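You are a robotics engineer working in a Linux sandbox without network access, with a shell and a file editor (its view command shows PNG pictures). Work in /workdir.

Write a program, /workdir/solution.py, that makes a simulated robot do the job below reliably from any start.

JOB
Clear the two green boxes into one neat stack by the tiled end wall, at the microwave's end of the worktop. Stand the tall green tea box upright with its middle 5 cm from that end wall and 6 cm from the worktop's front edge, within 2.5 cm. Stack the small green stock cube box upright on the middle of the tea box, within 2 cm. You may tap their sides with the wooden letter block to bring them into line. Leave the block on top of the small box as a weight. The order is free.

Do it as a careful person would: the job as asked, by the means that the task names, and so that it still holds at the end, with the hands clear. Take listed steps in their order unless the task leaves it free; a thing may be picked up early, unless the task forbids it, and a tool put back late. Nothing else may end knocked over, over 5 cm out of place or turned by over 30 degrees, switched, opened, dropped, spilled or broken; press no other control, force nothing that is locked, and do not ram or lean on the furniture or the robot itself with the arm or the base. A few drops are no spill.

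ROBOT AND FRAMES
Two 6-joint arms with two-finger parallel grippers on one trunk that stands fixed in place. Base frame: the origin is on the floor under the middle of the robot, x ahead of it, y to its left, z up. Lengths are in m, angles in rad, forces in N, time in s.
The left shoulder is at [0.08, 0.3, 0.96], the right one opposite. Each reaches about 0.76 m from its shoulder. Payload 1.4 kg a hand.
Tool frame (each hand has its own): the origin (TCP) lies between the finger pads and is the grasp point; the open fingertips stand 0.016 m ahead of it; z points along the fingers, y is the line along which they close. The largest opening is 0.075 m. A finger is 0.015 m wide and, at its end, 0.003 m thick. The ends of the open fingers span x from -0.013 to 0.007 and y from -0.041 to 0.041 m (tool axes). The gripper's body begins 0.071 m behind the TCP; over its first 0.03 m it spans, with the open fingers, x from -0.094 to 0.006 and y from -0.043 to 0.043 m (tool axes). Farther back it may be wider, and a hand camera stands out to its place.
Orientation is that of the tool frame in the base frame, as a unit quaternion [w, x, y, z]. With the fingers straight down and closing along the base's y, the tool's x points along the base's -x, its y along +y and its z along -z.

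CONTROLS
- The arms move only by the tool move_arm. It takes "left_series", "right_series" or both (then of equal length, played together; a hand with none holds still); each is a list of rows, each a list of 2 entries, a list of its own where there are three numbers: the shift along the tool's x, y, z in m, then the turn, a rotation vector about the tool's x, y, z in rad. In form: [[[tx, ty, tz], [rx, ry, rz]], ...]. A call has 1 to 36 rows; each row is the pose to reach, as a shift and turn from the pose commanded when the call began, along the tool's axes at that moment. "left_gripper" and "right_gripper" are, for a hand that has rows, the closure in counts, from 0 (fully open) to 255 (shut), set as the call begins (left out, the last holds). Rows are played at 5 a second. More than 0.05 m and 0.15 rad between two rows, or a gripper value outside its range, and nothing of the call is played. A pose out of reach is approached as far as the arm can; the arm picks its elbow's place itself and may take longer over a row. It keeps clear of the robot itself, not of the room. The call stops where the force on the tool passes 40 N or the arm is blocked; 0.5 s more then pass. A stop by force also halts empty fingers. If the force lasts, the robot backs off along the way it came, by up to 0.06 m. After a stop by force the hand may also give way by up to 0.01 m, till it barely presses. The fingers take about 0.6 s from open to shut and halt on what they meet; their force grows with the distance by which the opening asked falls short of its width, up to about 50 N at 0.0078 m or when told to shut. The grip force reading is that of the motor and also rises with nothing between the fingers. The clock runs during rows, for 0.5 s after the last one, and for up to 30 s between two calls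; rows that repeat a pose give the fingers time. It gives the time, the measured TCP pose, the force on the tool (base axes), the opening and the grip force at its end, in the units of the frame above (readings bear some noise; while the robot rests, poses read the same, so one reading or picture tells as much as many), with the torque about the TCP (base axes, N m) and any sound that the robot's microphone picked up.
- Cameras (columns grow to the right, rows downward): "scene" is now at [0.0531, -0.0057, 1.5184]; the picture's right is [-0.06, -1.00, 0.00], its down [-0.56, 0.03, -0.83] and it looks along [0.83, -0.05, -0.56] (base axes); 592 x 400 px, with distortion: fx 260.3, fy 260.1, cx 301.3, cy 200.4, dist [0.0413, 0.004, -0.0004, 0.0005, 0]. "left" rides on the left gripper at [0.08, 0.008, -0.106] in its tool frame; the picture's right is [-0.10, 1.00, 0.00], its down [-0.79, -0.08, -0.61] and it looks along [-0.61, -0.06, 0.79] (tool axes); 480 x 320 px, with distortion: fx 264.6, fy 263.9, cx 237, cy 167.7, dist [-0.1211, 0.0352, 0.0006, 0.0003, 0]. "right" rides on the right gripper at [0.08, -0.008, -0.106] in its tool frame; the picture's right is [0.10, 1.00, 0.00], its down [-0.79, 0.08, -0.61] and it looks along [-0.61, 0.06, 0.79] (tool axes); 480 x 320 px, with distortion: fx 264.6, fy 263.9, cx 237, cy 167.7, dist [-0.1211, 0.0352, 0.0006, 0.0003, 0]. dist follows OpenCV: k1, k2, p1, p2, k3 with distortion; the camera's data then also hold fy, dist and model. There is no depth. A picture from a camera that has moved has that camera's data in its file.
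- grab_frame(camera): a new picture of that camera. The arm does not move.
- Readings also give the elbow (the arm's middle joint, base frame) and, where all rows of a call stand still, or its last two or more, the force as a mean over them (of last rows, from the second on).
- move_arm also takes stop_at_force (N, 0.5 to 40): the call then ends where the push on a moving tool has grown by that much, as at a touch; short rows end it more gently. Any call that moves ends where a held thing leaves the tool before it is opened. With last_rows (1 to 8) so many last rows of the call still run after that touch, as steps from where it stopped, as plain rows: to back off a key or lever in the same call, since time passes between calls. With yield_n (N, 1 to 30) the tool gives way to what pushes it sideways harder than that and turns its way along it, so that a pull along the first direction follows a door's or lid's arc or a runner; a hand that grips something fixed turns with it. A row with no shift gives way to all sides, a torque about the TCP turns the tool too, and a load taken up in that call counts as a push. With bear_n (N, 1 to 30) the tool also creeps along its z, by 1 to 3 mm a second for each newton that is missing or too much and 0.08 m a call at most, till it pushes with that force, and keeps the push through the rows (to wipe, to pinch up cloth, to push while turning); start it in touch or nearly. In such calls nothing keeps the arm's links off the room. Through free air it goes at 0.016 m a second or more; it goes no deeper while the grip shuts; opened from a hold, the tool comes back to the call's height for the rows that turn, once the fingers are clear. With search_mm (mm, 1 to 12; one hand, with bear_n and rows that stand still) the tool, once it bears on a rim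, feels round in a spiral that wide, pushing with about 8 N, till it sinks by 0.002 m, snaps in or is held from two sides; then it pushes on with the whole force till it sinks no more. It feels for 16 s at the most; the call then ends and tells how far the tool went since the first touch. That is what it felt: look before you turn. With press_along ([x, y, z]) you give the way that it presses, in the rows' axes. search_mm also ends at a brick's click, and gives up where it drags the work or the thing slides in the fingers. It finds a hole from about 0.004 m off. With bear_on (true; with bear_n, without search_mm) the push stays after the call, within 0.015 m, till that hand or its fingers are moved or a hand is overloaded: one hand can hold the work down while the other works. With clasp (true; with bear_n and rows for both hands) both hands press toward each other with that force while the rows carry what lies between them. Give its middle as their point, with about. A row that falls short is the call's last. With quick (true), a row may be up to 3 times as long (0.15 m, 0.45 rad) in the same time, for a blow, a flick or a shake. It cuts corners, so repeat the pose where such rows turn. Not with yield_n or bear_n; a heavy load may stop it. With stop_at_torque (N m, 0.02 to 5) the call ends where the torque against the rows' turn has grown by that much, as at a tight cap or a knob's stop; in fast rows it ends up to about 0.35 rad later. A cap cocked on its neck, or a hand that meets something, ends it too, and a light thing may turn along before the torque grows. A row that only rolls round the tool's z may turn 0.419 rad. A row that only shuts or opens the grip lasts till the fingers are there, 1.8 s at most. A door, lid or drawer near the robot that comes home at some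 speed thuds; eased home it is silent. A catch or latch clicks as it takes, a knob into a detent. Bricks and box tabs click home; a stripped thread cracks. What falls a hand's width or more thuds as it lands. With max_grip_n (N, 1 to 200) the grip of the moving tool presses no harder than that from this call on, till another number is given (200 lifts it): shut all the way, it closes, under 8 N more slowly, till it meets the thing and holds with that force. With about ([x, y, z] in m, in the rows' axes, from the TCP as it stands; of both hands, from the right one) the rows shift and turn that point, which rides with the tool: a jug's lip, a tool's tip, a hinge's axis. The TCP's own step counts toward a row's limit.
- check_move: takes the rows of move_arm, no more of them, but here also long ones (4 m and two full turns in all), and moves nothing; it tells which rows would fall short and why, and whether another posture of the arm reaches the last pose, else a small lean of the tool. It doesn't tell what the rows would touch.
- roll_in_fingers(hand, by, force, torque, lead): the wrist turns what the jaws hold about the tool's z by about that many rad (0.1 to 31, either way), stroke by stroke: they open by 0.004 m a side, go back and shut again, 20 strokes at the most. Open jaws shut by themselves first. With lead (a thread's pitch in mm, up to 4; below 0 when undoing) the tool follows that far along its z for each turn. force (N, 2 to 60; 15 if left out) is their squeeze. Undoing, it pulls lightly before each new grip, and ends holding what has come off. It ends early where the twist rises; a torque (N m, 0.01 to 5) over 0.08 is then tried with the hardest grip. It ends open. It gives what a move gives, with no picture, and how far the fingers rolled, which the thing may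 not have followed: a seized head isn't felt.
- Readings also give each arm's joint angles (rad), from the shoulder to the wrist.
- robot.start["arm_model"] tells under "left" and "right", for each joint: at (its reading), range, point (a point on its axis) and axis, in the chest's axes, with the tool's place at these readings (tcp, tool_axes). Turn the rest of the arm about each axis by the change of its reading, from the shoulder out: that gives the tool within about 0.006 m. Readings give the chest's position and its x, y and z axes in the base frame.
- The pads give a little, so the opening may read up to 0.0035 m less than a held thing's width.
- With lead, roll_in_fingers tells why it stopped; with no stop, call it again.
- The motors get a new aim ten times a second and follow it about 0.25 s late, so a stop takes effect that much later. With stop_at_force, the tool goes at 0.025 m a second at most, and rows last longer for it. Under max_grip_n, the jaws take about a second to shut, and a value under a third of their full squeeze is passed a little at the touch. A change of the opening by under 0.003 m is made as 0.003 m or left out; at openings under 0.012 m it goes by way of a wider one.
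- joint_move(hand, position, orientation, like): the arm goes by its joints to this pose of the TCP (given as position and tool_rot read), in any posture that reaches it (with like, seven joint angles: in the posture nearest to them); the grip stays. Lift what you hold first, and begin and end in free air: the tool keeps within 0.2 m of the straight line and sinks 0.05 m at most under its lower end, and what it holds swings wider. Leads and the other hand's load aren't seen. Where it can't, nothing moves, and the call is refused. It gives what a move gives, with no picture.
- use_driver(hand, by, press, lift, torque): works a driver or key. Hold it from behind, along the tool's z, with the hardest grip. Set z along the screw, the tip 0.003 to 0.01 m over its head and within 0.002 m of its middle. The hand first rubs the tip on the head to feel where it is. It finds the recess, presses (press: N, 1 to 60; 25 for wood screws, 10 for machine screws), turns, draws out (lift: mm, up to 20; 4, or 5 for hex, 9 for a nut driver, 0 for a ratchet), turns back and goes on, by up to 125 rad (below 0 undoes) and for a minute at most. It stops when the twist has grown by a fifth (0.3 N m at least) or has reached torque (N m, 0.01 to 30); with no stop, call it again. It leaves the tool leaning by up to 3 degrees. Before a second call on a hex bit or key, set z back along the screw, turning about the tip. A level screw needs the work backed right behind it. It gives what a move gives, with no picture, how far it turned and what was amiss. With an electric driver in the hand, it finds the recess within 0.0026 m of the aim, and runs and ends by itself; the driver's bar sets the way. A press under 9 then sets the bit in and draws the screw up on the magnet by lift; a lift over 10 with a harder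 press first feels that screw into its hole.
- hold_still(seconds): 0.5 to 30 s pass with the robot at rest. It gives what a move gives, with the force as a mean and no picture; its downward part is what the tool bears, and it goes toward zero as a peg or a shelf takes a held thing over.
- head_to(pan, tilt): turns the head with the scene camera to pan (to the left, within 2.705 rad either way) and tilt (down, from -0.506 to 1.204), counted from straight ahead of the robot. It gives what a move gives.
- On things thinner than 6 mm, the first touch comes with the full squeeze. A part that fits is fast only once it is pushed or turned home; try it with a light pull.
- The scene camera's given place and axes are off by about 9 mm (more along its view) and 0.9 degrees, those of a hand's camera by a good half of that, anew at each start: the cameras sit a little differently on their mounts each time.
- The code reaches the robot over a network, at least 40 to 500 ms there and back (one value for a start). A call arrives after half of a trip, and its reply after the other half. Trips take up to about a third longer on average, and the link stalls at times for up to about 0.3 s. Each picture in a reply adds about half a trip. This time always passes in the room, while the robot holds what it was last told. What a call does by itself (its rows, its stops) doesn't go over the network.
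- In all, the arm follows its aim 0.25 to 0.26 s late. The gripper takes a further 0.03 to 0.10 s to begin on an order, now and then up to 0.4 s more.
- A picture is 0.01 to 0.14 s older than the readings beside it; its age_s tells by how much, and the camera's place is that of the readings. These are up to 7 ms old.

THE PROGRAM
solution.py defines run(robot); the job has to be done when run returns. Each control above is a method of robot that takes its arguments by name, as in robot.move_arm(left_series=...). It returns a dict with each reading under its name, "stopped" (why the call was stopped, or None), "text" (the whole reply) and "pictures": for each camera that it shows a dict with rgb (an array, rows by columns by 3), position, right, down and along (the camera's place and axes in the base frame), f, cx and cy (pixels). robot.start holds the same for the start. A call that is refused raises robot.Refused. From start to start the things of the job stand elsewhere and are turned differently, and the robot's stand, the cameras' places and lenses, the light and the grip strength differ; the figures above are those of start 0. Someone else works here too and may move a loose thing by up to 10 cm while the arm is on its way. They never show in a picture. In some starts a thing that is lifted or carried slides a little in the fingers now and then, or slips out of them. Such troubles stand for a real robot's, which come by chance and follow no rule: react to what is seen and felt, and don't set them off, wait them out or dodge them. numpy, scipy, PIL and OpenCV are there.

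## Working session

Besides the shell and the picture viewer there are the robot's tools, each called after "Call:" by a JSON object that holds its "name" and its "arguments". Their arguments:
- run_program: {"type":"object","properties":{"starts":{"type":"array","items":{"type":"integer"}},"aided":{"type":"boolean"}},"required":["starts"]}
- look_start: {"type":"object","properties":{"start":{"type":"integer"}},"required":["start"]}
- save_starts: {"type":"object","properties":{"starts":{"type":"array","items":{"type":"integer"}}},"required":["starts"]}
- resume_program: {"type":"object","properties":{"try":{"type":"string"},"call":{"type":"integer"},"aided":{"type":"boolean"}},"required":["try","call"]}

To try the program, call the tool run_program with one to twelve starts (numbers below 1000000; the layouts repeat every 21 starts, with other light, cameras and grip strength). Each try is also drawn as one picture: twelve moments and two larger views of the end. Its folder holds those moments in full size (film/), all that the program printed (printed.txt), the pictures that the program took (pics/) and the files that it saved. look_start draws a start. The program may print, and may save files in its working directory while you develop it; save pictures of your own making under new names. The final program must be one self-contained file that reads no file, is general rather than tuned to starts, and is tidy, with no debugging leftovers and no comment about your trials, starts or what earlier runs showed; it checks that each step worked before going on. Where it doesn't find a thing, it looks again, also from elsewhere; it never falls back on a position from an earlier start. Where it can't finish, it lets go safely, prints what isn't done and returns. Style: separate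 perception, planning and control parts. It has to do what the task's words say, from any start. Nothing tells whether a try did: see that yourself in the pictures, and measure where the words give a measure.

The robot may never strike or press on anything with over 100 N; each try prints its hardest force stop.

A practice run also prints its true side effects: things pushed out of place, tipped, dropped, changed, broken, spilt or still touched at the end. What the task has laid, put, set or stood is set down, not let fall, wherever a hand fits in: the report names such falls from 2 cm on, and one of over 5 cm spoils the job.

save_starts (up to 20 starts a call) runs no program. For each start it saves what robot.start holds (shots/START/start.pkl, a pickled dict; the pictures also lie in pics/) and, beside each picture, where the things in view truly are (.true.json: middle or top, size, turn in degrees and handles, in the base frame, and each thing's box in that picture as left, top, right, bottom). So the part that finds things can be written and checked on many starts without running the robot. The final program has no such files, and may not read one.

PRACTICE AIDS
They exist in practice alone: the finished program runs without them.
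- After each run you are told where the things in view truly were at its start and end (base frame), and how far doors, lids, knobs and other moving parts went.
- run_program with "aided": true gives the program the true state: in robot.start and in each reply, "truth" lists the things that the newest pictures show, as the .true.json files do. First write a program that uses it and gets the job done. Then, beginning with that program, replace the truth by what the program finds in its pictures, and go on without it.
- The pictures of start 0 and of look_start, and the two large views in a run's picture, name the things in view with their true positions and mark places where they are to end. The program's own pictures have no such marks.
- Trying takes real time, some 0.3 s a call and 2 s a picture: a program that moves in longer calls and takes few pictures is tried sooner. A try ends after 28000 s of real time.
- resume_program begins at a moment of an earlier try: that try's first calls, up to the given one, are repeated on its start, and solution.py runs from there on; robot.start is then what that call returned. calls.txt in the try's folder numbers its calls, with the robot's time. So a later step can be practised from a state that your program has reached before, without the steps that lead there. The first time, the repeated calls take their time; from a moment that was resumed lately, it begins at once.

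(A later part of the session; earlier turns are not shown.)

```bash
cd /workdir && cat src/d_plan.py
```

```text
# =====================================================================================
# Planning: what to do next, and along which poses
# =====================================================================================

GOAL = np.array([0.06, 0.05])       # the tea box's middle, from the front edge and from the end wall
AIM = np.array([0.063, 0.058])      # a little farther out, to leave room for the fingers
STACK_AZIMUTH = -15 * DEG
TOLERANCES = {"tea": 0.02, "stock": 0.015, "block": 0.012}
STANDS_ON = {"stock": "tea", "block": "stock"}
LANE, BACK_ROW = 0.055, 0.16        # distances from the front edge: to carry along, and to put aside
CARRY_HEIGHT, CROSSING_HEIGHT = 0.016, 0.03     # under a thing: over the worktop, and over the stack
GRIP_DEPTHS = {"tea": 0.03, "stock": 0.024, "block": 0.015}
FULL_OPENING = 0.075
PUSHING_TIP, PUSH_SLANT = np.array([0, 0, 0.012]), 15 * DEG
REST = {hand: frame(hand_axes(-side * 12 * DEG, 45 * DEG), (0.31, side * 0.33, 0.96))
        for hand, side in (("left", 1), ("right", -1))}

# Boxes in the corner's frame: low corner, high corner, distance to keep.
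FURNITURE = (
    ((0, -0.1, -0.9), (0.7, 1.5, 0), 0.008),               # worktop and cupboards
    ((-0.06, 0.7, -0.9), (0.7, 1.5, -0.04), 0.01),         # washing machine
    ((0, -0.4, -0.9), (0.7, 0, 1.0), 0.005),               # end wall
    ((-0.5, -0.4, -0.9), (0.1, -0.12, 1.0), 0.01),         # back door and its handle
    ((0.205, 0, 0), (0.7, 0.44, 0.5), 0.005),              # microwave
    ((0.168, 0.128, 0.04), (0.22, 0.16, 0.23), 0.005),     # its handle
    ((0.28, 0, 0), (0.7, 1.5, 0.5), 0.01),                 # what stands along the back
)

Spot = namedtuple("Spot", "position support azimuth is_final", defaults=[False])
Transfer = namedtuple("Transfer", "name hand grip width opening release route merit is_final")
Push = namedtuple("Push", "name hand path outcome merit")


def between(first, second, share):
    rotation = first[:3, :3] @ turn(share * turn_vector(first[:3, :3].T @ second[:3, :3]))
    return frame(rotation, first[:3, 3] + share * (second[:3, 3] - first[:3, 3]))


def steps_along(poses, shift, angle):
    """The poses after the first, with as many in between as keeps every step this small."""
    steps = []
    for first, second in zip(poses, poses[1:]):
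        count = max(distance_between(first, second) / shift, angle_between(first, second) / angle)
        count = max(1, math.ceil(count))
        steps += [between(first, second, step / count) for step in range(1, count + 1)]
    return steps


def balls_along(start, end, count, radius):
    return np.column_stack([np.linspace(start, end, count), np.full(count, radius)])


@functools.lru_cache(maxsize=None)
def hand_balls(opening):
    """The hand as balls (x, y, z, radius) in the tool's frame; the fingers come first."""
    finger = [np.linspace(tip, root, 8) for tip, root in (
        ((0.007, 0, 0.016), (0.007, 0.003, -0.058)), ((0.007, 0.003, 0.016), (0.007, 0.026, -0.058)),
        ((-0.001, 0.003, 0.016), (-0.04, 0.026, -0.06)), ((-0.008, 0, 0.016), (-0.088, 0.003, -0.062)),
        ((-0.008, 0.003, 0.016), (-0.088, 0.026, -0.062)))]
    fingers = np.vstack([on_finger(np.vstack(finger), side, opening) for side in (-1, 1)])
    body = [balls_along((x, -0.035, -0.075), (x, 0.035, -0.075), 5, 0.017) for x in (-0.008, -0.032, -0.056, -0.08)]
    wrist = balls_along((-0.044, 0, -0.105), (-0.044, 0, -0.18), 4, 0.042)
    stick = balls_along((0, 0, -0.117), (0.075, 0, -0.118), 5, 0.009)
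    camera = balls_along((0.088, -0.012, -0.117), (0.088, 0.012, -0.117), 3, 0.015)
    return np.vstack([np.column_stack([fingers, np.zeros(len(fingers))]), *body, wrist, stick, camera])


@functools.lru_cache(maxsize=None)
def surface_points(name):
    size = SIZES[name]
    grid = np.array(list(itertools.product(*(np.linspace(-0.5, 0.5, math.ceil(s / 0.02) + 1) for s in size))))
    return grid[np.abs(grid).max(axis=1) > 0.49] * size


class Room:
    """Furniture and things as they stand, to test poses against."""

    SPARE_REACH = 0.012

    def __init__(self, corner, things, snug=None):
        self.corner, self.things = corner, things
        boxes = [(frame(None, corner + (np.add(low, high)) / 2), np.subtract(high, low), margin)
                 for low, high, margin in FURNITURE]
        boxes += [(pose, SIZES[name], 0.0 if name == snug else 0.008) for name, pose in things.items()]
        self.frames = np.array([inverse(pose) for pose, _, _ in boxes])
        self.halves = np.array([size / 2 for _, size, _ in boxes])[:, None]
        self.margins = np.array([margin for _, _, margin in boxes])

    def without(self, *names):
        return Room(self.corner, {name: pose for name, pose in self.things.items() if name not in names})

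    def with_thing(self, name, pose):
        """The room with a thing at this pose, and the fingers allowed to come close to it."""
        return Room(self.corner, {**self.things, name: pose}, name)

    def from_corner(self, name):
        return (self.things[name][:3, 3] - self.corner)[:2]

    def spot(self, ahead, along, azimuth):
        return Spot(self.corner[:2] + (ahead, along), TOP, azimuth)

    def gaps(self, points, radii=0.0):
        """For each box, the least distance of these balls from it."""
        beyond = np.abs(points @ self.frames[:, :3, :3].transpose(0, 2, 1) + self.frames[:, None, :3, 3]) - self.halves
        distances = np.linalg.norm(np.maximum(beyond, 0), axis=2) + np.minimum(beyond.max(axis=2), 0)
        return (distances - radii).min(axis=1)

    def slack(self, hand, tool, opening):
        """Room to spare for an arm at this pose; below zero it is out of reach or too near something."""
        reach = solve_arm(hand, tool).slack - self.SPARE_REACH
        if reach < -0.01:
            return reach
        balls = hand_balls(round(opening, 3))
        return min(reach, (self.gaps(apply(tool, balls[:, :3]), balls[:, 3]) - self.margins).min())

    def path_slack(self, hand, tools, opening):
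        least = self.slack(hand, tools[-1], opening)
        for tool in [tools[0]] + steps_along(tools, 0.015, 8 * DEG):
            if least < -0.01:
                break
            least = min(least, self.slack(hand, tool, opening))
        return least

    def load_slack(self, name, route):
        """Room to spare for a moved thing, from all but the worktop. It may stay as near as it begins."""
        gaps = [self.gaps(apply(pose, surface_points(name))) for pose in [route[0]] + steps_along(route, 0.015, 8 * DEG)]
        return (np.array(gaps) - np.minimum(self.margins, gaps[0] - 0.002))[:, 1:].min()

    def support_below(self, name, pose):
        """The height of what a thing would stand on if it were lowered, or None if it would meet an edge."""
        for other in CARRIERS[name][::-1]:
            if other in self.things and np.linalg.norm((self.things[other] - pose)[:2, 3]) < TOLERANCES[name]:
                return self.top_of(other)
        return TOP if self.gaps(apply(resting(name, pose, TOP), surface_points(name)))[1:].min() > 0 else None

    def top_of(self, name):
        return self.things[name][2, 3] + half_height(name, self.things[name])


def azimuth_of(tool):
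    """Which way a level pair of fingers faces."""
    return math.atan2(-tool[0, 1], tool[1, 1])


def pitch_of(tool):
    return math.atan2(tool[:3, 2] @ heading(azimuth_of(tool)), -tool[2, 2])


def box_azimuth(pose):
    return wrapped(math.atan2(pose[1, 0], pose[0, 0]), np.pi)


def grips(name, pose, pitches):
    """Tool poses for taking a standing thing, each with the width between the fingers."""
    size, up = SIZES[name], upward_axis(pose)
    for across, along in itertools.permutations(axis for axis in range(3) if axis != up):
        if size[across] > 0.066:
            continue
        for way in (-1, 1):
            azimuth = math.atan2(way * pose[1, along], way * pose[0, along])
            if abs(azimuth) < 100 * DEG:
                point = (pose[:3, 3] - heading(azimuth) * 0.3 * (size[along] - 0.04)
                         + Z * (size[up] / 2 - min(GRIP_DEPTHS[name], 0.4 * size[up])))
                for pitch in pitches:
                    yield frame(hand_axes(azimuth, pitch), point), size[across]


def way_in(name, pose, tool):
    """From where to look at a thing, where the fingertips are just short of it, and the tool pose itself."""
    azimuth = azimuth_of(tool)
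    forward = heading(azimuth)
    near_side = (apply(pose, corners(SIZES[name])) @ forward).min()
    entry = shifted(tool, forward * (near_side - tool[:3, 3] @ forward - 0.028) + 0.014 * Z)
    view = frame(hand_axes(azimuth, min(pitch_of(tool), 55 * DEG)), entry[:3, 3] - 0.055 * forward + 0.025 * Z)
    return [view, entry, tool]


def way_out(name, pose, tool):
    return way_in(name, pose, tool)[::-1]


def routes(room, name, start, end):
    """Ways to carry a thing, the best first: low over the worktop, rising only where it has to."""
    first, last = shifted(start, CARRY_HEIGHT * Z), shifted(end, CARRY_HEIGHT * Z)

    def at(like, x, y, z):
        return frame(like[:3, :3], (x, y, z))

    lane, (x0, y0, z0), (x1, y1, z1) = room.corner[0] + LANE, first[:3, 3], last[:3, 3]
    low, high = min(z0, z1), max(z0, z1)
    if high - low < 0.03:
        yield [first, last, end]
        yield [first, at(last, lane, y0, z0), at(last, lane, y1, z1), last, end]
        yield [first, at(between(first, last, 0.5), lane, y0, z0), last, end]
        yield [first, at(last, x0, y1, z1), last, end]
    elif z1 > z0:
        above = shifted(end, CROSSING_HEIGHT * Z)
        for ahead in (0.05, 0.035, 0.02, 0.0):
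            rise = [at(last, x1 + ahead, y1 + 0.125, height) for height in (z0, above[2, 3])] + [above, end]
            yield [first] + rise
            yield [first, at(last, lane, y0, z0)] + rise
    else:
        above = shifted(start, CROSSING_HEIGHT * Z)
        yield [above, at(first, x0, y0 + 0.125, above[2, 3]), at(first, x0, y0 + 0.125, z1), last, end]
    if name != "tea":
        over = max(high - CARRY_HEIGHT, TOP + 0.06 + half_height(name, start)) + CROSSING_HEIGHT
        yield [first, at(first, x0, y0, over), at(last, x1, y1, over), last, end]


def plan_transfer(room, name, spots, leeway=0.0):
    """The best way to move a thing to the first of these spots that allows any, or None."""
    start, others = room.things[name], room.without(name)
    around = others.with_thing(name, start)
    pitches = np.arange(50, 90, 5) * DEG if name == "tea" else np.arange(44, 72, 2) * DEG
    liked = 70 * DEG if name == "tea" else 50 * DEG
    takes = []
    for hand, (tool, width) in itertools.product(HANDS, grips(name, start, pitches)):
        for opening in sorted({FULL_OPENING, min(width + 0.02, FULL_OPENING)}, reverse=True):
            slack = around.path_slack(hand, way_in(name, start, tool), opening)
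            if slack >= -leeway:
                takes.append((hand, tool, width, opening, slack))
                break
    for spot in spots:
        plans = [finish_transfer(others, name, start, spot, take, leeway) for take in takes]
        plans = [plan._replace(merit=min(plan.merit, 0.003) - 0.004 * abs(pitch_of(start @ plan.grip) - liked)
                               - 0.001 * abs(azimuth_of(start @ plan.grip)) + 0.002 * (plan.hand == "right"))
                 for plan in plans if plan]
        if plans:
            return max(plans, key=lambda plan: plan.merit)
    return None


def finish_transfer(others, name, start, spot, take, leeway):
    hand, tool, width, opening, slack = take
    grip = inverse(start) @ tool
    end = turned(start, Z * (spot.azimuth - azimuth_of(tool)))
    end[:3, 3] = (*spot.position, spot.support + half_height(name, end))
    after = others.with_thing(name, end)
    exits = [(after.path_slack(hand, way_out(name, end, end @ grip), release), release)
             for release in (min(width + spare, FULL_OPENING) for spare in (0.024, 0.014))]
    exit_slack, release = max(exits, key=lambda entry: min(entry[0], 0.004))
    if exit_slack < -leeway:
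        return None
    for route in routes(others, name, start, end):
        load_slack = others.load_slack(name, route[:-1])
        if load_slack >= -leeway:
            carry_slack = others.path_slack(hand, [pose @ grip for pose in route], width)
            if carry_slack >= -leeway:
                return Transfer(name, hand, grip, width, opening, release, route,
                                min(slack, exit_slack, carry_slack), spot.is_final)
    return None


def plan_relay(room, name, spot, leeway):
    """A move to the spot, or else to a stop from where one more grip gets the thing there."""
    direct = plan_transfer(room, name, [spot], leeway)
    if direct:
        return direct
    middle = -room.corner[1]
    here = middle if name == "tea" else min(room.from_corner(name)[1], middle)
    for along in sorted(np.arange(0.19, 0.66, 0.04), key=lambda along: abs(along - here)):
        first = plan_transfer(room, name, [room.spot(LANE + 0.015, along, 0.0)], leeway)
        if first and plan_transfer(room.without(name).with_thing(name, first.route[-1]), name, [spot], leeway):
            return first
    return None


def plan_aside(room, name, leeway):
    """A move of a small thing to the back of the worktop, out of the tea box's way."""
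    liked = {"stock": 0.25, "block": 0.37}[name]
    alongs = [along for along in sorted(np.arange(0.22, 0.6, 0.03), key=lambda along: abs(along - liked))
              if all(np.linalg.norm(room.from_corner(other) - (BACK_ROW, along)) > (0.15 if other == "tea" else 0.1)
                     for other in room.things if other != name)]
    return plan_transfer(room, name, [room.spot(ahead, along, 0.0)
                                      for along in alongs for ahead in (BACK_ROW, BACK_ROW - 0.01)], leeway)


def pushed_poses(name, pose, point, force, angle):
    """How a box slides and turns by angle while a fingertip pushes it at a point (both in its own frame)."""
    radius = np.linalg.norm(np.delete(SIZES[name], upward_axis(pose))) / 2
    spin = (pose[:3, :3] @ np.cross(point, force))[2] / radius ** 2
    poses = [pose]
    for _ in range(round(angle / (5 * DEG))):
        halfway = turned(poses[-1], Z * math.copysign(2.5 * DEG, spin))
        poses.append(shifted(turned(halfway, Z * math.copysign(2.5 * DEG, spin)),
                             halfway[:3, :3] @ force * 5 * DEG / abs(spin)))
    return poses


def plan_push(room, name, leeway):
    """A push low down near a corner that turns a box until a hand can take it, without driving it backward."""
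    start, size, others = room.things[name], SIZES[name], room.without(name)
    up, axes, options = upward_axis(start), np.eye(3), []
    low = start[:3, :3].T @ Z * (min(0.028, size[up] / 2) - size[up] / 2)
    for face, along in itertools.permutations(axis for axis in range(3) if axis != up):
        for side, end, angle in itertools.product((-1, 1), (-1, 1), np.arange(20, 75, 10) * DEG):
            inward, outward = -side * axes[face], end * axes[along]
            point = -inward * size[face] / 2 + outward * (size[along] / 2 - 0.013) + low
            poses = pushed_poses(name, start, point, inward * math.cos(PUSH_SLANT) + outward * math.sin(PUSH_SLANT), angle)
            ahead = poses[-1][0, 3] - room.corner[0]
            if ahead > 0.055 and others.load_slack(name, poses) >= -leeway:
                ease = min(take_ease(others, name, pose) for pose in (poses[-3], poses[-1]))
                backward = max(0.0, ahead - max(room.from_corner(name)[0], 0.1))
                if ease > 0:
                    options.append((min(ease, 0.03) - 0.02 * angle - 0.6 * backward, poses, point, inward))
    for _, poses, point, inward in sorted(options, key=lambda option: -option[0]):
        after = others.with_thing(name, poses[-2])
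        plan = best_pusher(others, name, poses, point, inward, leeway)
        if plan and plan_relay(after, name, final_spot(after, name), leeway):
            return plan
    return None


def take_ease(others, name, pose):
    """How much reach is to spare for the best grip on a thing, if it has one that is free."""
    around = others.with_thing(name, pose)
    return max((solve_arm(hand, tool).slack - Room.SPARE_REACH
                for hand, (tool, _) in itertools.product(HANDS, grips(name, pose, np.arange(45, 80, 5) * DEG))
                if around.slack(hand, tool, FULL_OPENING) > 0), default=-1.0)


def best_pusher(others, name, poses, point, inward, leeway):
    """The hand and its attitude that can follow a point of the box through these poses with the most room."""
    tips = [apply(pose, point - 0.004 * inward) for pose in poses]
    inward, last_inward = poses[0][:3, :3] @ inward, poses[-1][:3, :3] @ inward
    facing, best = math.atan2(inward[1], inward[0]), None
    rooms = [others.with_thing(name, pose) for pose in (poses[0], poses[-1])]
    beyond_tips = hand_balls(0.0)[hand_balls(0.0)[:, 2] < -0.01]
    for hand, swing, pitch, roll in itertools.product(HANDS, ladder(60, 20), (45, 55, 65, 75), ladder(90, 45)):
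        axes = hand_axes(facing + swing * DEG, pitch * DEG, roll * DEG)
        tools = [frame(axes, tip - axes @ PUSHING_TIP) for tip in tips]
        slack = min(solve_arm(hand, tool).slack - Room.SPARE_REACH for tool in (tools[0], tools[-1]))
        for room, tool in zip(rooms, (tools[0], tools[-1])):
            if slack >= -leeway:
                slack = min(slack, room.gaps(apply(tool, beyond_tips[:, :3]), beyond_tips[:, 3]).min() - 0.008)
        merit = min(slack, 0.008) - 0.002 * abs(roll * DEG)
        if slack < -leeway or (best and merit <= best.merit):
            continue
        ready = shifted(tools[0], -0.02 * inward)
        view = shifted(ready, -0.02 * inward - 0.07 * heading(facing + swing * DEG) + 0.04 * Z)
        away = shifted(tools[-1], -0.025 * last_inward - 0.02 * heading(facing + swing * DEG) + 0.01 * Z)
        path = [view, ready, *tools, away, shifted(away, -0.05 * heading(facing + swing * DEG) + 0.03 * Z)]
        if min(others.path_slack(hand, path, 0.0), rooms[0].path_slack(hand, path[:2], 0.0),
               rooms[1].path_slack(hand, path[-2:], 0.0)) >= -leeway:
            best = Push(name, hand, [inverse(poses[0]) @ tool for tool in path], poses[-1], merit)
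    return best


def plan_transit(room, hand, start, end, opening):
    """Poses that take an empty hand from start to end, around whatever is in the way."""
    def drawn_back(tool, lift):
        return shifted(tool, X * min(0.0, room.corner[0] - 0.09 - tool[0, 3]) + Z * lift)

    paths = [[start, end]]
    for lift in (0.0, 0.05, 0.12):
        paths.append([start, drawn_back(start, lift), drawn_back(end, lift), end])
        paths.append([start, shifted(start, Z * (lift + 0.04)), shifted(end, Z * (lift + 0.04)), end])
    ends = min(room.slack(hand, start, opening), room.slack(hand, end, opening), 0.02)
    return max(paths, key=lambda path: min(room.path_slack(hand, path, opening), ends - 0.002))[1:]


def lookouts(room):
    """Tool poses from which the hands' cameras see along the worktop and behind what stands on it."""
    for hand, along, azimuth in (("right", 0.2, 0), ("right", 0.4, -35), ("right", 0.3, 35),
                                 ("left", 0.7, -35), ("left", 0.8, 10)):
        yield hand, frame(hand_axes(azimuth * DEG, 30 * DEG), room.corner + (-0.07, along, 0.1))


def stands_on(room, name, other):
    if name not in room.things or other not in room.things:
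        return False
    upper, lower = room.things[name], room.things[other]
    gap = upper[:3, 3] - lower[:3, 3] - Z * (half_height(name, upper) + half_height(other, lower))
    return abs(gap[2]) < 0.01 and np.linalg.norm(gap[:2]) < 0.05


def is_upright(room, name):
    return name == "block" or room.things[name][2, 2] > 0.9


def is_in_place(room, name):
    if name not in room.things or not is_upright(room, name):
        return False
    if name == "tea":
        return np.linalg.norm(room.from_corner(name) - GOAL) < TOLERANCES[name]
    below = STANDS_ON[name]
    return (stands_on(room, name, below)
            and np.linalg.norm(room.from_corner(name) - room.from_corner(below)) < TOLERANCES[name])


def unfinished(room):
    """The things that are not where they belong, from the bottom of the stack up."""
    return list(itertools.dropwhile(lambda name: is_in_place(room, name), SIZES))


def final_spot(room, name):
    if name == "tea":
        return Spot(room.corner[:2] + AIM, TOP, STACK_AZIMUTH, True)
    below = room.things[STANDS_ON[name]]
    azimuth = np.clip(box_azimuth(below), STACK_AZIMUTH - 20 * DEG, STACK_AZIMUTH + 10 * DEG)
    return Spot(below[:2, 3], room.top_of(STANDS_ON[name]), azimuth, True)


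def blocks_lane(room, name):
    """Whether a small thing stands where the tea box has to pass."""
    points = apply(room.things[name], corners(SIZES[name])) - room.corner
    return points[:, 1].min() < room.from_corner("tea")[1] + 0.05 and (
        points[:, 0].min() < LANE + 0.053 or points[:, 1].min() < 0.1 and points[:, 0].min() < 0.125)


def next_step(room, name):
    """The next move toward getting this thing into place, or None if there is none."""
    small = [other for other in ("block", "stock") if other != name and other in room.things
             and other in unfinished(room)]
    on_top = [other for other in small if any(stands_on(room, other, below) for below in (name, *small))]
    in_lane = [other for other in small[::-1] if name == "tea" and blocks_lane(room, other)]
    for leeway in (0.0, 0.004, 0.008):
        for other in on_top[:1] or in_lane:
            plan = plan_aside(room, other, leeway)
            if plan:
                return plan
        if on_top or not is_upright(room, name):
            continue
        plan = plan_relay(room, name, final_spot(room, name), leeway)
        if not plan and not in_lane:
            plan = plan_push(room, name, leeway)
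        if plan:
            return plan
    return None
```

```bash
cd /workdir && cat src/e_control.py src/z_record.py; cat dev/sum.sh
```

```text
# =====================================================================================
# Control: moving the arms, and carrying the plans out
# =====================================================================================

FREE, CARRYING, CAREFUL = 0.035, 0.02, 0.008    # paces, in metres a row
JOINT_LAGS = np.array([[0.22, 0.5, 0.42, 0.4, 0.33, 0.32], [-0.22, -0.85, -0.62, -0.5, -0.33, -0.32]]) * DEG
GRIP_FORCES = {"tea": 10, "stock": 10, "block": 15}
HEAD_POSES = ((-0.35, 0.8), (0.15, 0.8), (-0.7, 0.65))
WORDS = {"tea": "the tea box", "stock": "the stock cube box", "block": "the letter block"}
MOST_ROUNDS = 30


class Setback(Exception):
    """A step did not go as planned."""


def misfit(first, second):
    """How far apart two poses are, with a degree counted as a millimetre."""
    return max(distance_between(first, second), angle_between(first, second) * 0.001 / DEG)


class Arms:
    """Moves the tools to true poses, and keeps the world told of where they are."""

    def __init__(self, robot):
        self.robot = robot
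        self.world = World(*self.read(robot.start))
        self.aims = dict(self.world.readings)

    @staticmethod
    def read(reply):
        return ({hand: frame(from_quaternion(reply[hand + "_tool_rot"]), reply[hand + "_position"]) for hand in HANDS},
                {hand: reply[hand + "_opening"] for hand in HANDS})

    def play(self, hand, aims, **options):
        moves = [inverse(self.aims[hand]) @ aim for aim in aims]
        rows = [[move[:3, 3].tolist(), turn_vector(move).tolist()] for move in moves]
        try:
            reply = self.robot.move_arm(**{hand + "_series": rows}, **options)
        except self.robot.Refused as refusal:
            raise Setback(f"a move was refused: {refusal}") from refusal
        self.world.note_arms(*self.read(reply))
        self.aims[hand] = self.world.readings[hand] if reply["stopped"] else aims[-1]
        if reply["stopped"]:
            raise Setback(reply["stopped"])

    def strain(self, hand):
        """How far the aim lies beyond the tool. It grows with the push against whatever holds the tool back."""
        return self.aims[hand][:3, 3] - self.world.readings[hand][:3, 3]

    def follow(self, hand, tools, pace):
        """Passes through these poses, aiming each joint ahead by as much as its friction will hold it back."""
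        now = self.world.readings[hand]
        gap = inverse(now) @ self.aims[hand]
        lead = np.linalg.lstsq(joint_levers(hand, now).T, np.append(gap[:3, 3], turn_vector(gap)), rcond=1e-3)[0]
        angles, aims = solve_arm(hand, now).angles, []
        for reading in steps_along([now] + [self.world.reading_for(hand, tool) for tool in tools], pace, 3 * pace):
            change = solve_arm(hand, reading).angles - angles
            lacking = np.where(change > 0, *JOINT_LAGS) - lead
            lead = lead + lacking * np.minimum(1, np.abs(change) / np.where(lacking * change > 0, 0.8 * DEG, 5 * DEG))
            angles = angles + change
            aims.append(within_reach(hand, reading @ twist(lead @ joint_levers(hand, reading))))
        aims = steps_along([self.aims[hand], *aims, aims[-1]], 0.048, 0.14)
        for first in range(0, len(aims), 36):
            self.play(hand, aims[first:first + 36])

    def glide(self, hand, tools):
        """A long move through free air. If it ends far off, the robot has changed the aim, which is reckoned anew."""
        self.follow(hand, tools, FREE)
        if misfit(self.world.tool(hand), tools[-1]) > 0.009:
            self.aims[hand] = self.world.readings[hand]

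    def reach(self, hand, tool, pace, tolerance):
        """Goes to a pose and corrects what is left over, unless something holds the hand back."""
        for attempt in range(5):
            error = misfit(self.world.tool(hand), tool)
            if error < tolerance:
                return
            if attempt and (error > 0.022 or np.linalg.norm(self.strain(hand)) > 0.032):
                raise Setback(f"the {hand} hand is held back")
            self.follow(hand, [tool], pace)

    def set_opening(self, hand, opening, **options):
        counts = round(255 * (1 - opening / FULL_OPENING))
        self.play(hand, [self.aims[hand]] * 5, **{hand + "_gripper": counts}, **options)


class Worker:
    """Looks, plans and acts in rounds until the stack stands."""

    def __init__(self, robot):
        self.robot, self.arms = robot, Arms(robot)
        self.world = self.arms.world
        self.head_pose, self.setbacks_in_a_row = None, 0
        for hand in HANDS:
            self.world.view(hand, robot.start["pictures"][hand])

    def room(self):
        return Room(self.world.corner(), self.world.loose_things())

    # ---- looking

    def view(self, camera):
        return self.world.view(camera, self.robot.grab_frame(camera=camera)["pictures"][camera])

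    def sees(self, hand, name):
        return any(name in self.view(hand).learn([name]) for _ in range(2))

    def turn_head(self, pose):
        if pose != self.head_pose:
            self.robot.head_to(pan=pose[0], tilt=pose[1])
            self.world.note_head_turn()
            self.head_pose = pose

    def search(self, camera):
        """Checks all things against one picture, and seeks those that are not where they were."""
        view = self.view(camera)
        if not self.world.corner_found and camera == "scene":
            view.find_corner()
        if not self.world.corner_found:
            return False
        seen = view.learn(list(self.world.turns) if camera == "scene" else [])
        missing = [name for name in SIZES if name not in seen
                   and (not self.world.knows(name) or view.would_show(name, 0.6))]
        for name in missing:
            self.world.forget(name)
        for name in missing:
            view.find(name)
        return all(map(self.world.knows, SIZES))

    def survey(self):
        """Finds everything with the head's camera or, failing that, with those of the hands."""
        for hand in sorted(set(HANDS) - self.world.calibrated):
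            self.view(hand)
        for pose in HEAD_POSES:
            self.turn_head(pose)
            if self.search("scene"):
                return
        if self.world.corner_found:
            for hand, tool in lookouts(self.room()):
                self.travel(hand, tool)
                if self.search(hand):
                    break
            self.rest()

    # ---- empty hands

    def travel(self, hand, tool):
        path = [tool]
        if self.world.corner_found:
            path = plan_transit(self.room(), hand, self.world.tool(hand), tool, self.world.openings[hand])
        self.arms.glide(hand, path)

    def rest(self):
        for hand in HANDS:
            if misfit(self.world.tool(hand), REST[hand]) > 0.03:
                self.travel(hand, REST[hand])
            if self.world.openings[hand] < 0.02:
                self.arms.set_opening(hand, FULL_OPENING)

    def withdraw(self, hand):
        """Lifts a hand off whatever may be at its fingers, and backs it away."""
        tool = self.world.tool(hand)
        if self.world.corner_found and tool[0, 3] > self.world.corner()[0] - 0.04:
            back = -heading(math.atan2(tool[1, 2], tool[0, 2]))
            raised = shifted(tool, Z * max(0.02, TOP + 0.085 - tool[2, 3]))
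            self.arms.follow(hand, [raised, shifted(raised, 0.01 * Z + 0.07 * back)], CAREFUL)

    def approach(self, plan, stations_at):
        """Goes to a thing by two stations, watching it and following small changes in where it seems to be."""
        name, hand, planned = plan.name, plan.hand, self.world.pose(plan.name)

        def goal_after_a_look():
            if not self.sees(hand, name):
                raise Setback(f"{WORDS[name]} is not where it was")
            if misfit(self.world.pose(name), planned) > 0.016:
                raise Setback(f"{WORDS[name]} has moved")
            return stations_at(self.world.pose(name))[1]

        lookout = shifted(stations_at(planned)[0], (self.setbacks_in_a_row % 3) * np.array([-0.015, 0, 0.015]))
        self.travel(hand, lookout)
        self.arms.reach(hand, lookout, CARRYING, 0.012)
        for share in (0.5, 1.0):
            goal = goal_after_a_look()
            self.arms.follow(hand, [between(self.world.tool(hand), goal, share)], CARRYING)
        goal = goal_after_a_look()
        for _ in range(3):
            if misfit(self.world.tool(hand), goal) > 0.003:
                self.arms.reach(hand, goal, CARRYING, 0.0025)
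                goal = goal_after_a_look()
        if misfit(self.world.tool(hand), goal) > 0.008:
            raise Setback(f"the hand does not get to {WORDS[name]}")

    def push(self, plan):
        self.arms.set_opening(plan.hand, 0.0)
        self.approach(plan, lambda pose: [pose @ tool for tool in plan.path[:2]])
        path = [self.world.pose(plan.name) @ tool for tool in plan.path[2:]]
        self.world.put_resting(plan.name, plan.outcome, 0.012, 12 * DEG)
        self.arms.follow(plan.hand, path[:-2], CAREFUL / 2)
        self.arms.follow(plan.hand, path[-2:], CARRYING)

    # ---- taking, carrying and setting down

    def transfer(self, plan):
        self.take(plan)
        passed = plan.route[0]
        try:
            for station in plan.route[:-1]:
                self.carry_to(plan, station)
                passed = station
                self.check_load(plan)
                self.carry_to(plan, station)
            self.line_up(plan)
        except Setback:
            self.abandon(plan, passed)
            raise
        self.set_down(plan)

    def take(self, plan):
        name, hand = plan.name, plan.hand
        self.arms.set_opening(hand, plan.opening)
        self.approach(plan, lambda pose: way_in(name, pose, pose @ plan.grip))
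        grip = self.world.pose(name) @ plan.grip
        self.arms.follow(hand, [between(self.world.tool(hand), grip, 0.45)], CAREFUL)
        self.view(hand).learn([name])
        self.arms.reach(hand, self.world.pose(name) @ plan.grip, CAREFUL, 0.003)
        self.view(hand).learn([name])
        if misfit(self.world.tool(hand), self.world.pose(name) @ plan.grip) > 0.01:
            raise Setback(f"{WORDS[name]} is not between the fingers")
        self.arms.set_opening(hand, 0.0, max_grip_n=GRIP_FORCES[name])
        if not self.holds(plan):
            self.arms.set_opening(hand, plan.opening)
            raise Setback(f"the fingers did not shut squarely on {WORDS[name]}")
        self.world.put_held(name, hand)

    def holds(self, plan):
        return -0.006 < self.world.openings[plan.hand] - plan.width < 0.004

    def tool_for(self, plan, pose):
        """The tool pose that gives the held thing this pose."""
        return pose @ inverse(self.world.own_pose(plan.name))

    def carry_to(self, plan, station):
        self.arms.reach(plan.hand, self.tool_for(plan, station), CARRYING, 0.006)

    def check_load(self, plan):
        if not self.holds(plan):
            raise Setback(f"{WORDS[plan.name]} has slipped out")
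        if not self.sees(plan.hand, plan.name) or misfit(inverse(self.world.own_pose(plan.name)), plan.grip) > 0.014:
            raise Setback(f"{WORDS[plan.name]} has slid in the fingers")

    def line_up(self, plan):
        """Centres the held thing over its place in the stack, by what both cameras show of it."""
        if plan.is_final:
            self.turn_head(HEAD_POSES[0])
            for _ in range(3):
                self.view("scene").learn(CARRIERS[plan.name])
                hover = shifted(plan.route[-2], np.append(final_spot(self.room(), plan.name).position
                                                          - plan.route[-2][:2, 3], 0))
                if distance_between(hover, plan.route[-2]) > 0.025:
                    raise Setback("the stack has moved")
                if misfit(self.world.pose(plan.name), hover) < 0.003:
                    break
                self.arms.reach(plan.hand, self.tool_for(plan, hover), CAREFUL, 0.002)
                self.check_load(plan)

    def support_below(self, name):
        return self.room().support_below(name, self.world.pose(name))

    def set_down(self, plan):
        """Lowers the held thing straight down until it stands, lets go and backs away."""
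        name, hand = plan.name, plan.hand
        support = self.support_below(name) or plan.route[-1][2, 3] - half_height(name, plan.route[-1])
        end = resting(name, self.world.pose(name), support)
        try:
            for _ in range(4):
                before = self.world.pose(name)[2, 3]
                self.arms.follow(hand, [self.tool_for(plan, shifted(end, -0.004 * Z))], CAREFUL)
                after = self.world.pose(name)[2, 3]
                halted = before - after < 0.001 and after < end[2, 3] + 0.006
                if halted or after < end[2, 3] - 0.002 or self.arms.strain(hand)[2] < -0.02:
                    break
        finally:
            self.let_go(plan, support)
        self.arms.follow(hand, way_out(name, self.world.pose(name), self.world.tool(hand))[1:2], CAREFUL)
        self.arms.follow(hand, way_out(name, end, end @ plan.grip)[2:], CARRYING)
        self.view(hand).learn([name])

    def let_go(self, plan, support):
        pose = resting(plan.name, self.world.pose(plan.name), support)
        self.world.put_resting(plan.name, pose, 0.004, 3 * DEG)
        if self.world.openings[plan.hand] > 0.015:
            self.arms.set_opening(plan.hand, max(plan.release, min(self.world.openings[plan.hand] + 0.01, FULL_OPENING)))

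    def abandon(self, plan, passed):
        """Ends a carry early. What is still held is set down, if need be back at the last station passed."""
        with contextlib.suppress(Setback):
            self.arms.set_opening(plan.hand, 0.0)
        if self.world.openings[plan.hand] < plan.width / 2:
            self.let_go(plan, TOP)
            return
        if self.support_below(plan.name) is None:
            with contextlib.suppress(Setback):
                self.arms.follow(plan.hand, [self.tool_for(plan, passed)], CAREFUL)
        self.set_down(plan)

    # ---- the whole job

    def work(self):
        """Returns the things that are not in place in the end."""
        idle = 0
        for _ in range(MOST_ROUNDS):
            plan = None
            try:
                self.rest()
                self.survey()
                left = unfinished(self.room())
                if not left or idle == 2:
                    return left
                plan = next_step(self.room(), left[0]) if self.world.knows(left[0]) else None
                idle = 0 if plan else idle + 1
                if plan:
                    (self.push if isinstance(plan, Push) else self.transfer)(plan)
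                self.setbacks_in_a_row = 0
            except Setback as setback:
                print(f"Setback: {setback}")
                self.setbacks_in_a_row += 1
                if plan:
                    self.world.doubt_arm(plan.hand)
                    with contextlib.suppress(Setback):
                        self.withdraw(plan.hand)
        with contextlib.suppress(Setback):
            self.rest()
            self.survey()
        return unfinished(self.room())


def run(robot):
    left = Worker(robot).work()
    if left:
        print("Not done: " + ", ".join(WORDS[name] for name in left) + " not in place.")
    else:
        print("Done: the stack stands, with the block on top.")


# ---------------------------------------------------------------- practice only
import copy, pickle, time, traceback
_KEY = {'box of peppermint tea': 'tea', 'box of stock cubes': 'stock', 'letter block a': 'block', 'door': 'door'}
class _Rec:
    def __init__(s, robot):
        s.r = robot; s.start = robot.start; s.Refused = robot.Refused; s.T = {}; s.t = 0; s.n = 0; s.fresh = set()
        s.f = open('trace.txt', 'w'); s.looks = []; s.calls = [(0, {}, {a: b for a, b in robot.start.items() if a not in ('pictures', 'truth')})]; s.note(robot.start); s.last = robot.start
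    def say(s, *a): print('%3d %5.1f' % (s.n, s.t), *a, file=s.f, flush=True)
    def note(s, r):
        s.t = r.get('time_s', s.t); s.fresh = set()
        for t in r.get('truth') or []:
            if t['name'] in _KEY: s.T[_KEY[t['name']]] = t; s.fresh.add(_KEY[t['name']])
    def __getattr__(s, name):
        f = getattr(s.r, name)
        def call(**k):
            r = f(**k); s.n += 1; s.note(r)
            if name == 'move_arm': s.last = r; s.calls.append((s.n, k, {a: b for a, b in r.items() if a not in ('pictures', 'truth')}))
            return r
        return call
def _fmt(v, k=1e3): return '[' + ' '.join('%.0f' % (x * k) for x in v) + ']'
def _errs(w, rec):
    T = rec.T; out = ''
    if 'door' not in T: return ''
    c = np.array([round(T['door']['centre'][0] - .228, 2), round(T['door']['centre'][1] - .274, 2), TOP])
    out = 'cor' + _fmt((w.corner() - c)[:2])
    for n in SIZES:
        if w.knows(n) and n in rec.fresh:
            p = w.pose(n)
            out += ' %s%s%s %.0f' % (n[:2], '*' if n in w.holders else '', _fmt(p[:3, 3] - T[n]['centre']), wrapped(math.atan2(p[1, 0], p[0, 0]) / DEG - T[n]['yaw'], 90 if n == 'block' else 180))
    return out
def _state(w):
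    d = copy.deepcopy({k: v for k, v in w.__dict__.items() if k != 'estimate'}); d['estimate'] = copy.deepcopy(w.estimate.__dict__); return d
_run = run
def run(robot):
    rec = _Rec(robot); depth = [0]; cur = {}
    def wrap(cls, name, before=None, after=None):
        f = getattr(cls, name)
        def g(self, *a, **k):
            if before: before(self, *a, **k)
            r = f(self, *a, **k)
            if after: after(self, r, *a, **k)
            return r
        setattr(cls, name, g)
    def on_view(w, camera, data):
        cur['cam'] = camera
        rec.looks.append(dict(n=rec.n, cam=camera, data=data, state=_state(w), T=copy.deepcopy(rec.T), fresh=set(rec.fresh), acts=[]))
    wrap(World, 'view', on_view)
    def learned(v, r, focus=()):
        rec.looks[-1]['acts'].append(('learn', list(focus), r))
        rec.say('  look#%d' % (len(rec.looks) - 1), cur['cam'], list(focus), '->', ','.join(sorted(r)), '|', _errs(v.world, rec))
    wrap(View, 'learn', None, learned)
    wrap(View, 'find', lambda v, name: rec.say('  find', name))
    def followed(a, r, hand, tools, pace):
        t = a.world.tool(hand); e = tools[-1]; L = rec.last; held = [n for n, h in a.world.holders.items() if h == hand and n in rec.fresh]
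        rec.say('    move', hand[0], _fmt(e[:3, 3]), 'err', _fmt(t[:3, 3] - e[:3, 3]), _fmt(turn_vector(t @ inverse(e)), 1 / DEG), 'lead', _fmt(a.aims[hand][:3, 3] - a.world.readings[hand][:3, 3]), 'F', _fmt(L[hand + '_ft_force'], 1),
                *['%s %s y%.0f t%.0f' % (n, _fmt(rec.T[n]['centre']), rec.T[n]['yaw'], rec.T[n]['tilt']) for n in held])
    wrap(Arms, 'follow', None, followed)
    wrap(Arms, 'set_opening', None, lambda a, r, hand, o, **k: rec.say('    grip', hand[0], '%.0f ->%.1f' % (o * 1e3, a.world.openings[hand] * 1e3), rec.last[hand + '_grasp_force']))
    def truth(): return ' '.join('%s%s y%.0f t%.0f' % (n[:2], _fmt(rec.T[n]['centre']), rec.T[n]['yaw'], rec.T[n]['tilt']) for n in SIZES if n in rec.T)
    def planned(w, plan):
        P = w.world.pose(plan.name)
        if isinstance(plan, Push): rec.say('PUSH', plan.name, plan.hand, 'to', _fmt(plan.outcome[:2, 3]), 'yaw %.0f' % (math.atan2(plan.outcome[1, 0], plan.outcome[0, 0]) / DEG), '|', truth())
        else: rec.say('TRANSFER', plan.name, plan.hand, 'az%.0f p%.0f' % (azimuth_of(P @ plan.grip) / DEG, pitch_of(P @ plan.grip) / DEG), 'to', _fmt(plan.route[-1][:3, 3]), 'm%.0f' % (plan.merit * 1e3), '|', truth())
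    wrap(Worker, 'transfer', planned); wrap(Worker, 'push', planned)
    for name in ('set_down', 'line_up', 'abandon', 'withdraw', 'survey'):
        wrap(Worker, name, lambda w, *a, name=name: rec.say(' ' + name))
    init = Setback.__init__
    def sb(self, *a): init(self, *a); rec.say('SETBACK', *a, '|', truth())
    Setback.__init__ = sb
    t0 = time.process_time()
    try: _run(rec)
    except Exception: traceback.print_exc(file=rec.f); print(traceback.format_exc()[-600:])
    finally:
        rec.say('END', truth(), 'cpu %.0f' % (time.process_time() - t0)); pickle.dump(rec.looks, open('looks.pkl', 'wb')); pickle.dump(rec.calls, open('calls.pkl', 'wb'))
#!/bin/bash
# events of the runs with that prefix
for d in /workdir/runs/$1_*; do echo "== $(basename $d)"; grep -h "${2:-SETBACK\|END\|PUSH\|Error}" $d/trace.txt | sed 's/; the commanded pose is now the measured one//' | cut -c1-200; done
```

```bash
cd /workdir && dev/sum.sh 014; cat dev/res.py
```

```text
== 014_start40
  9  12.6 SETBACK the stock cube box has moved | te[632 55 975] y-86 t0 st[564 -350 940] y-180 t0 bl[595 -81 930] y51 t0
 35  40.1 SETBACK the stock cube box has slid in the fingers | te[632 55 975] y-86 t0 st[677 -299 940] y174 t1 bl[595 -81 930] y51 t0
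 48  58.8 SETBACK the letter block is not where it was | te[632 55 975] y-86 t0 st[678 -299 940] y173 t0 bl[595 -81 930] y51 t0
 54  69.8 SETBACK the letter block has moved | te[632 55 975] y-86 t0 st[678 -299 940] y173 t0 bl[595 -81 930] y51 t0
 80 102.6 SETBACK the letter block has slid in the fingers | te[632 55 975] y-86 t0 st[678 -299 940] y173 t0 bl[678 -153 930] y-1 t0
 89 117.3 PUSH tea left to [651 20] yaw 124 | te[632 55 975] y-86 t0 st[678 -299 940] y173 t0 bl[682 -152 930] y-1 t0
 94 124.4 SETBACK the tea box has moved | te[632 55 975] y-86 t0 st[678 -299 940] y173 t0 bl[682 -152 930] y-1 t0
 98 132.5 PUSH tea left to [647 21] yaw 124 | te[632 55 975] y-86 t0 st[678 -299 940] y173 t0 bl[682 -152 930] y-1 t0
281 351.4 END te[578 -480 975] y-16 t0 st[568 -478 1070] y168 t0 bl[563 -477 1120] y-9 t0 cpu 27
== 014_start41
240 332.6 END te[585 -483 975] y-15 t0 st[583 -486 1070] y165 t0 bl[579 -484 1120] y-101 t0 cpu 20
== 014_start42
 64  88.9 PUSH tea left to [648 11] yaw 131 | te[638 79 975] y-100 t0 st[680 -296 940] y-179 t0 bl[684 -176 930] y-90 t0
227 318.8 END te[583 -488 975] y-15 t0 st[580 -491 1070] y166 t0 bl[575 -491 1120] y-103 t0 cpu 21
== 014_start43
213 258.7 END te[584 -478 975] y165 t0 st[581 -477 1070] y166 t0 bl[578 -476 1120] y78 t0 cpu 18
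== 014_start44
199 287.5 END te[533 -481 975] y165 t0 st[530 -483 1070] y165 t0 bl[526 -482 1120] y-102 t0 cpu 19
== 014_start45
 10  13.1 SETBACK the stock cube box is not where it was | te[608 115 975] y9 t0 st[617 -224 940] y172 t0 bl[541 -47 930] y-81 t0
 32  41.3 SETBACK the letter block has slid in the fingers | te[608 115 975] y9 t0 st[617 -224 940] y172 t0 bl[634 -120 930] y-90 t1
169 216.0 END te[536 -432 975] y-15 t0 st[532 -434 1070] y167 t0 bl[527 -434 1120] y-101 t0 cpu 16
== 014_start46
 81 100.2 SETBACK the tea box has slid in the fingers | te[592 6 975] y179 t0 st[673 -281 940] y-179 t0 bl[677 -175 930] y-180 t0
216 271.4 END te[584 -485 975] y164 t0 st[580 -488 1070] y165 t0 bl[573 -490 1120] y167 t0 cpu 19
== 014_start47
 73  88.0 PUSH tea left to [650 33] yaw 129 | te[658 73 975] y98 t0 st[673 -280 940] y-179 t0 bl[683 -178 930] y-179 t0
288 348.4 END te[588 -485 975] y166 t0 st[585 -486 1070] y167 t0 bl[580 -484 1120] y170 t0 cpu 23
== 014_start48
 57  74.5 PUSH tea left to [612 17] yaw 124 | te[610 56 975] y-85 t0 st[631 -241 940] y-180 t0 bl[629 -119 930] y-89 t0
 65  83.4 SETBACK the tea box is not where it was | te[610 56 975] y-85 t0 st[631 -241 940] y-180 t0 bl[629 -119 930] y-89 t0
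 69  92.5 PUSH tea left to [608 31] yaw 114 | te[610 56 975] y-85 t0 st[631 -241 940] y-180 t0 bl[629 -119 930] y-89 t0
245 302.3 END te[533 -433 975] y-15 t0 st[528 -434 1070] y166 t0 bl[523 -434 1120] y-103 t0 cpu 23
== 014_start49
 63  97.2 PUSH tea left to [644 45] yaw 124 | te[637 97 975] y-86 t0 st[679 -298 940] y-179 t0 bl[681 -176 930] y0 t0
235 364.4 END te[587 -489 975] y-16 t0 st[582 -492 1070] y164 t0 bl[574 -494 1120] y-14 t0 cpu 22
== 014_start50
 57  91.7 PUSH tea left to [611 -9] yaw 119 | te[617 30 975] y89 t0 st[681 -293 940] y179 t0 bl[681 -170 930] y89 t0
237 372.0 END te[583 -481 975] y165 t0 st[578 -484 1070] y165 t0 bl[572 -483 1120] y78 t0 cpu 22
== 014_start51
 78  92.2 SETBACK the tea box has slid in the fingers | te[599 93 975] y-179 t0 st[636 -302 940] y179 t0 bl[632 -173 930] y90 t0
207 245.4 SETBACK the letter block has slid in the fingers | te[534 -485 975] y165 t0 st[532 -486 1070] y166 t0 bl[578 -364 931] y74 t0
251 299.4 END te[534 -485 975] y165 t0 st[532 -486 1070] y166 t0 bl[530 -487 1120] y77 t0 cpu 23
"""Final state of the runs with that prefix, from the traces of aided runs."""
import sys,glob,re,pickle
for d in sorted(glob.glob('/workdir/runs/%s_*'%sys.argv[1])):
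    t=open(d+'/trace.txt').read(); print(d[-12:],len(re.findall('SETBACK',t)),[l for l in t.splitlines() if ' END ' in l][0][:150])
```

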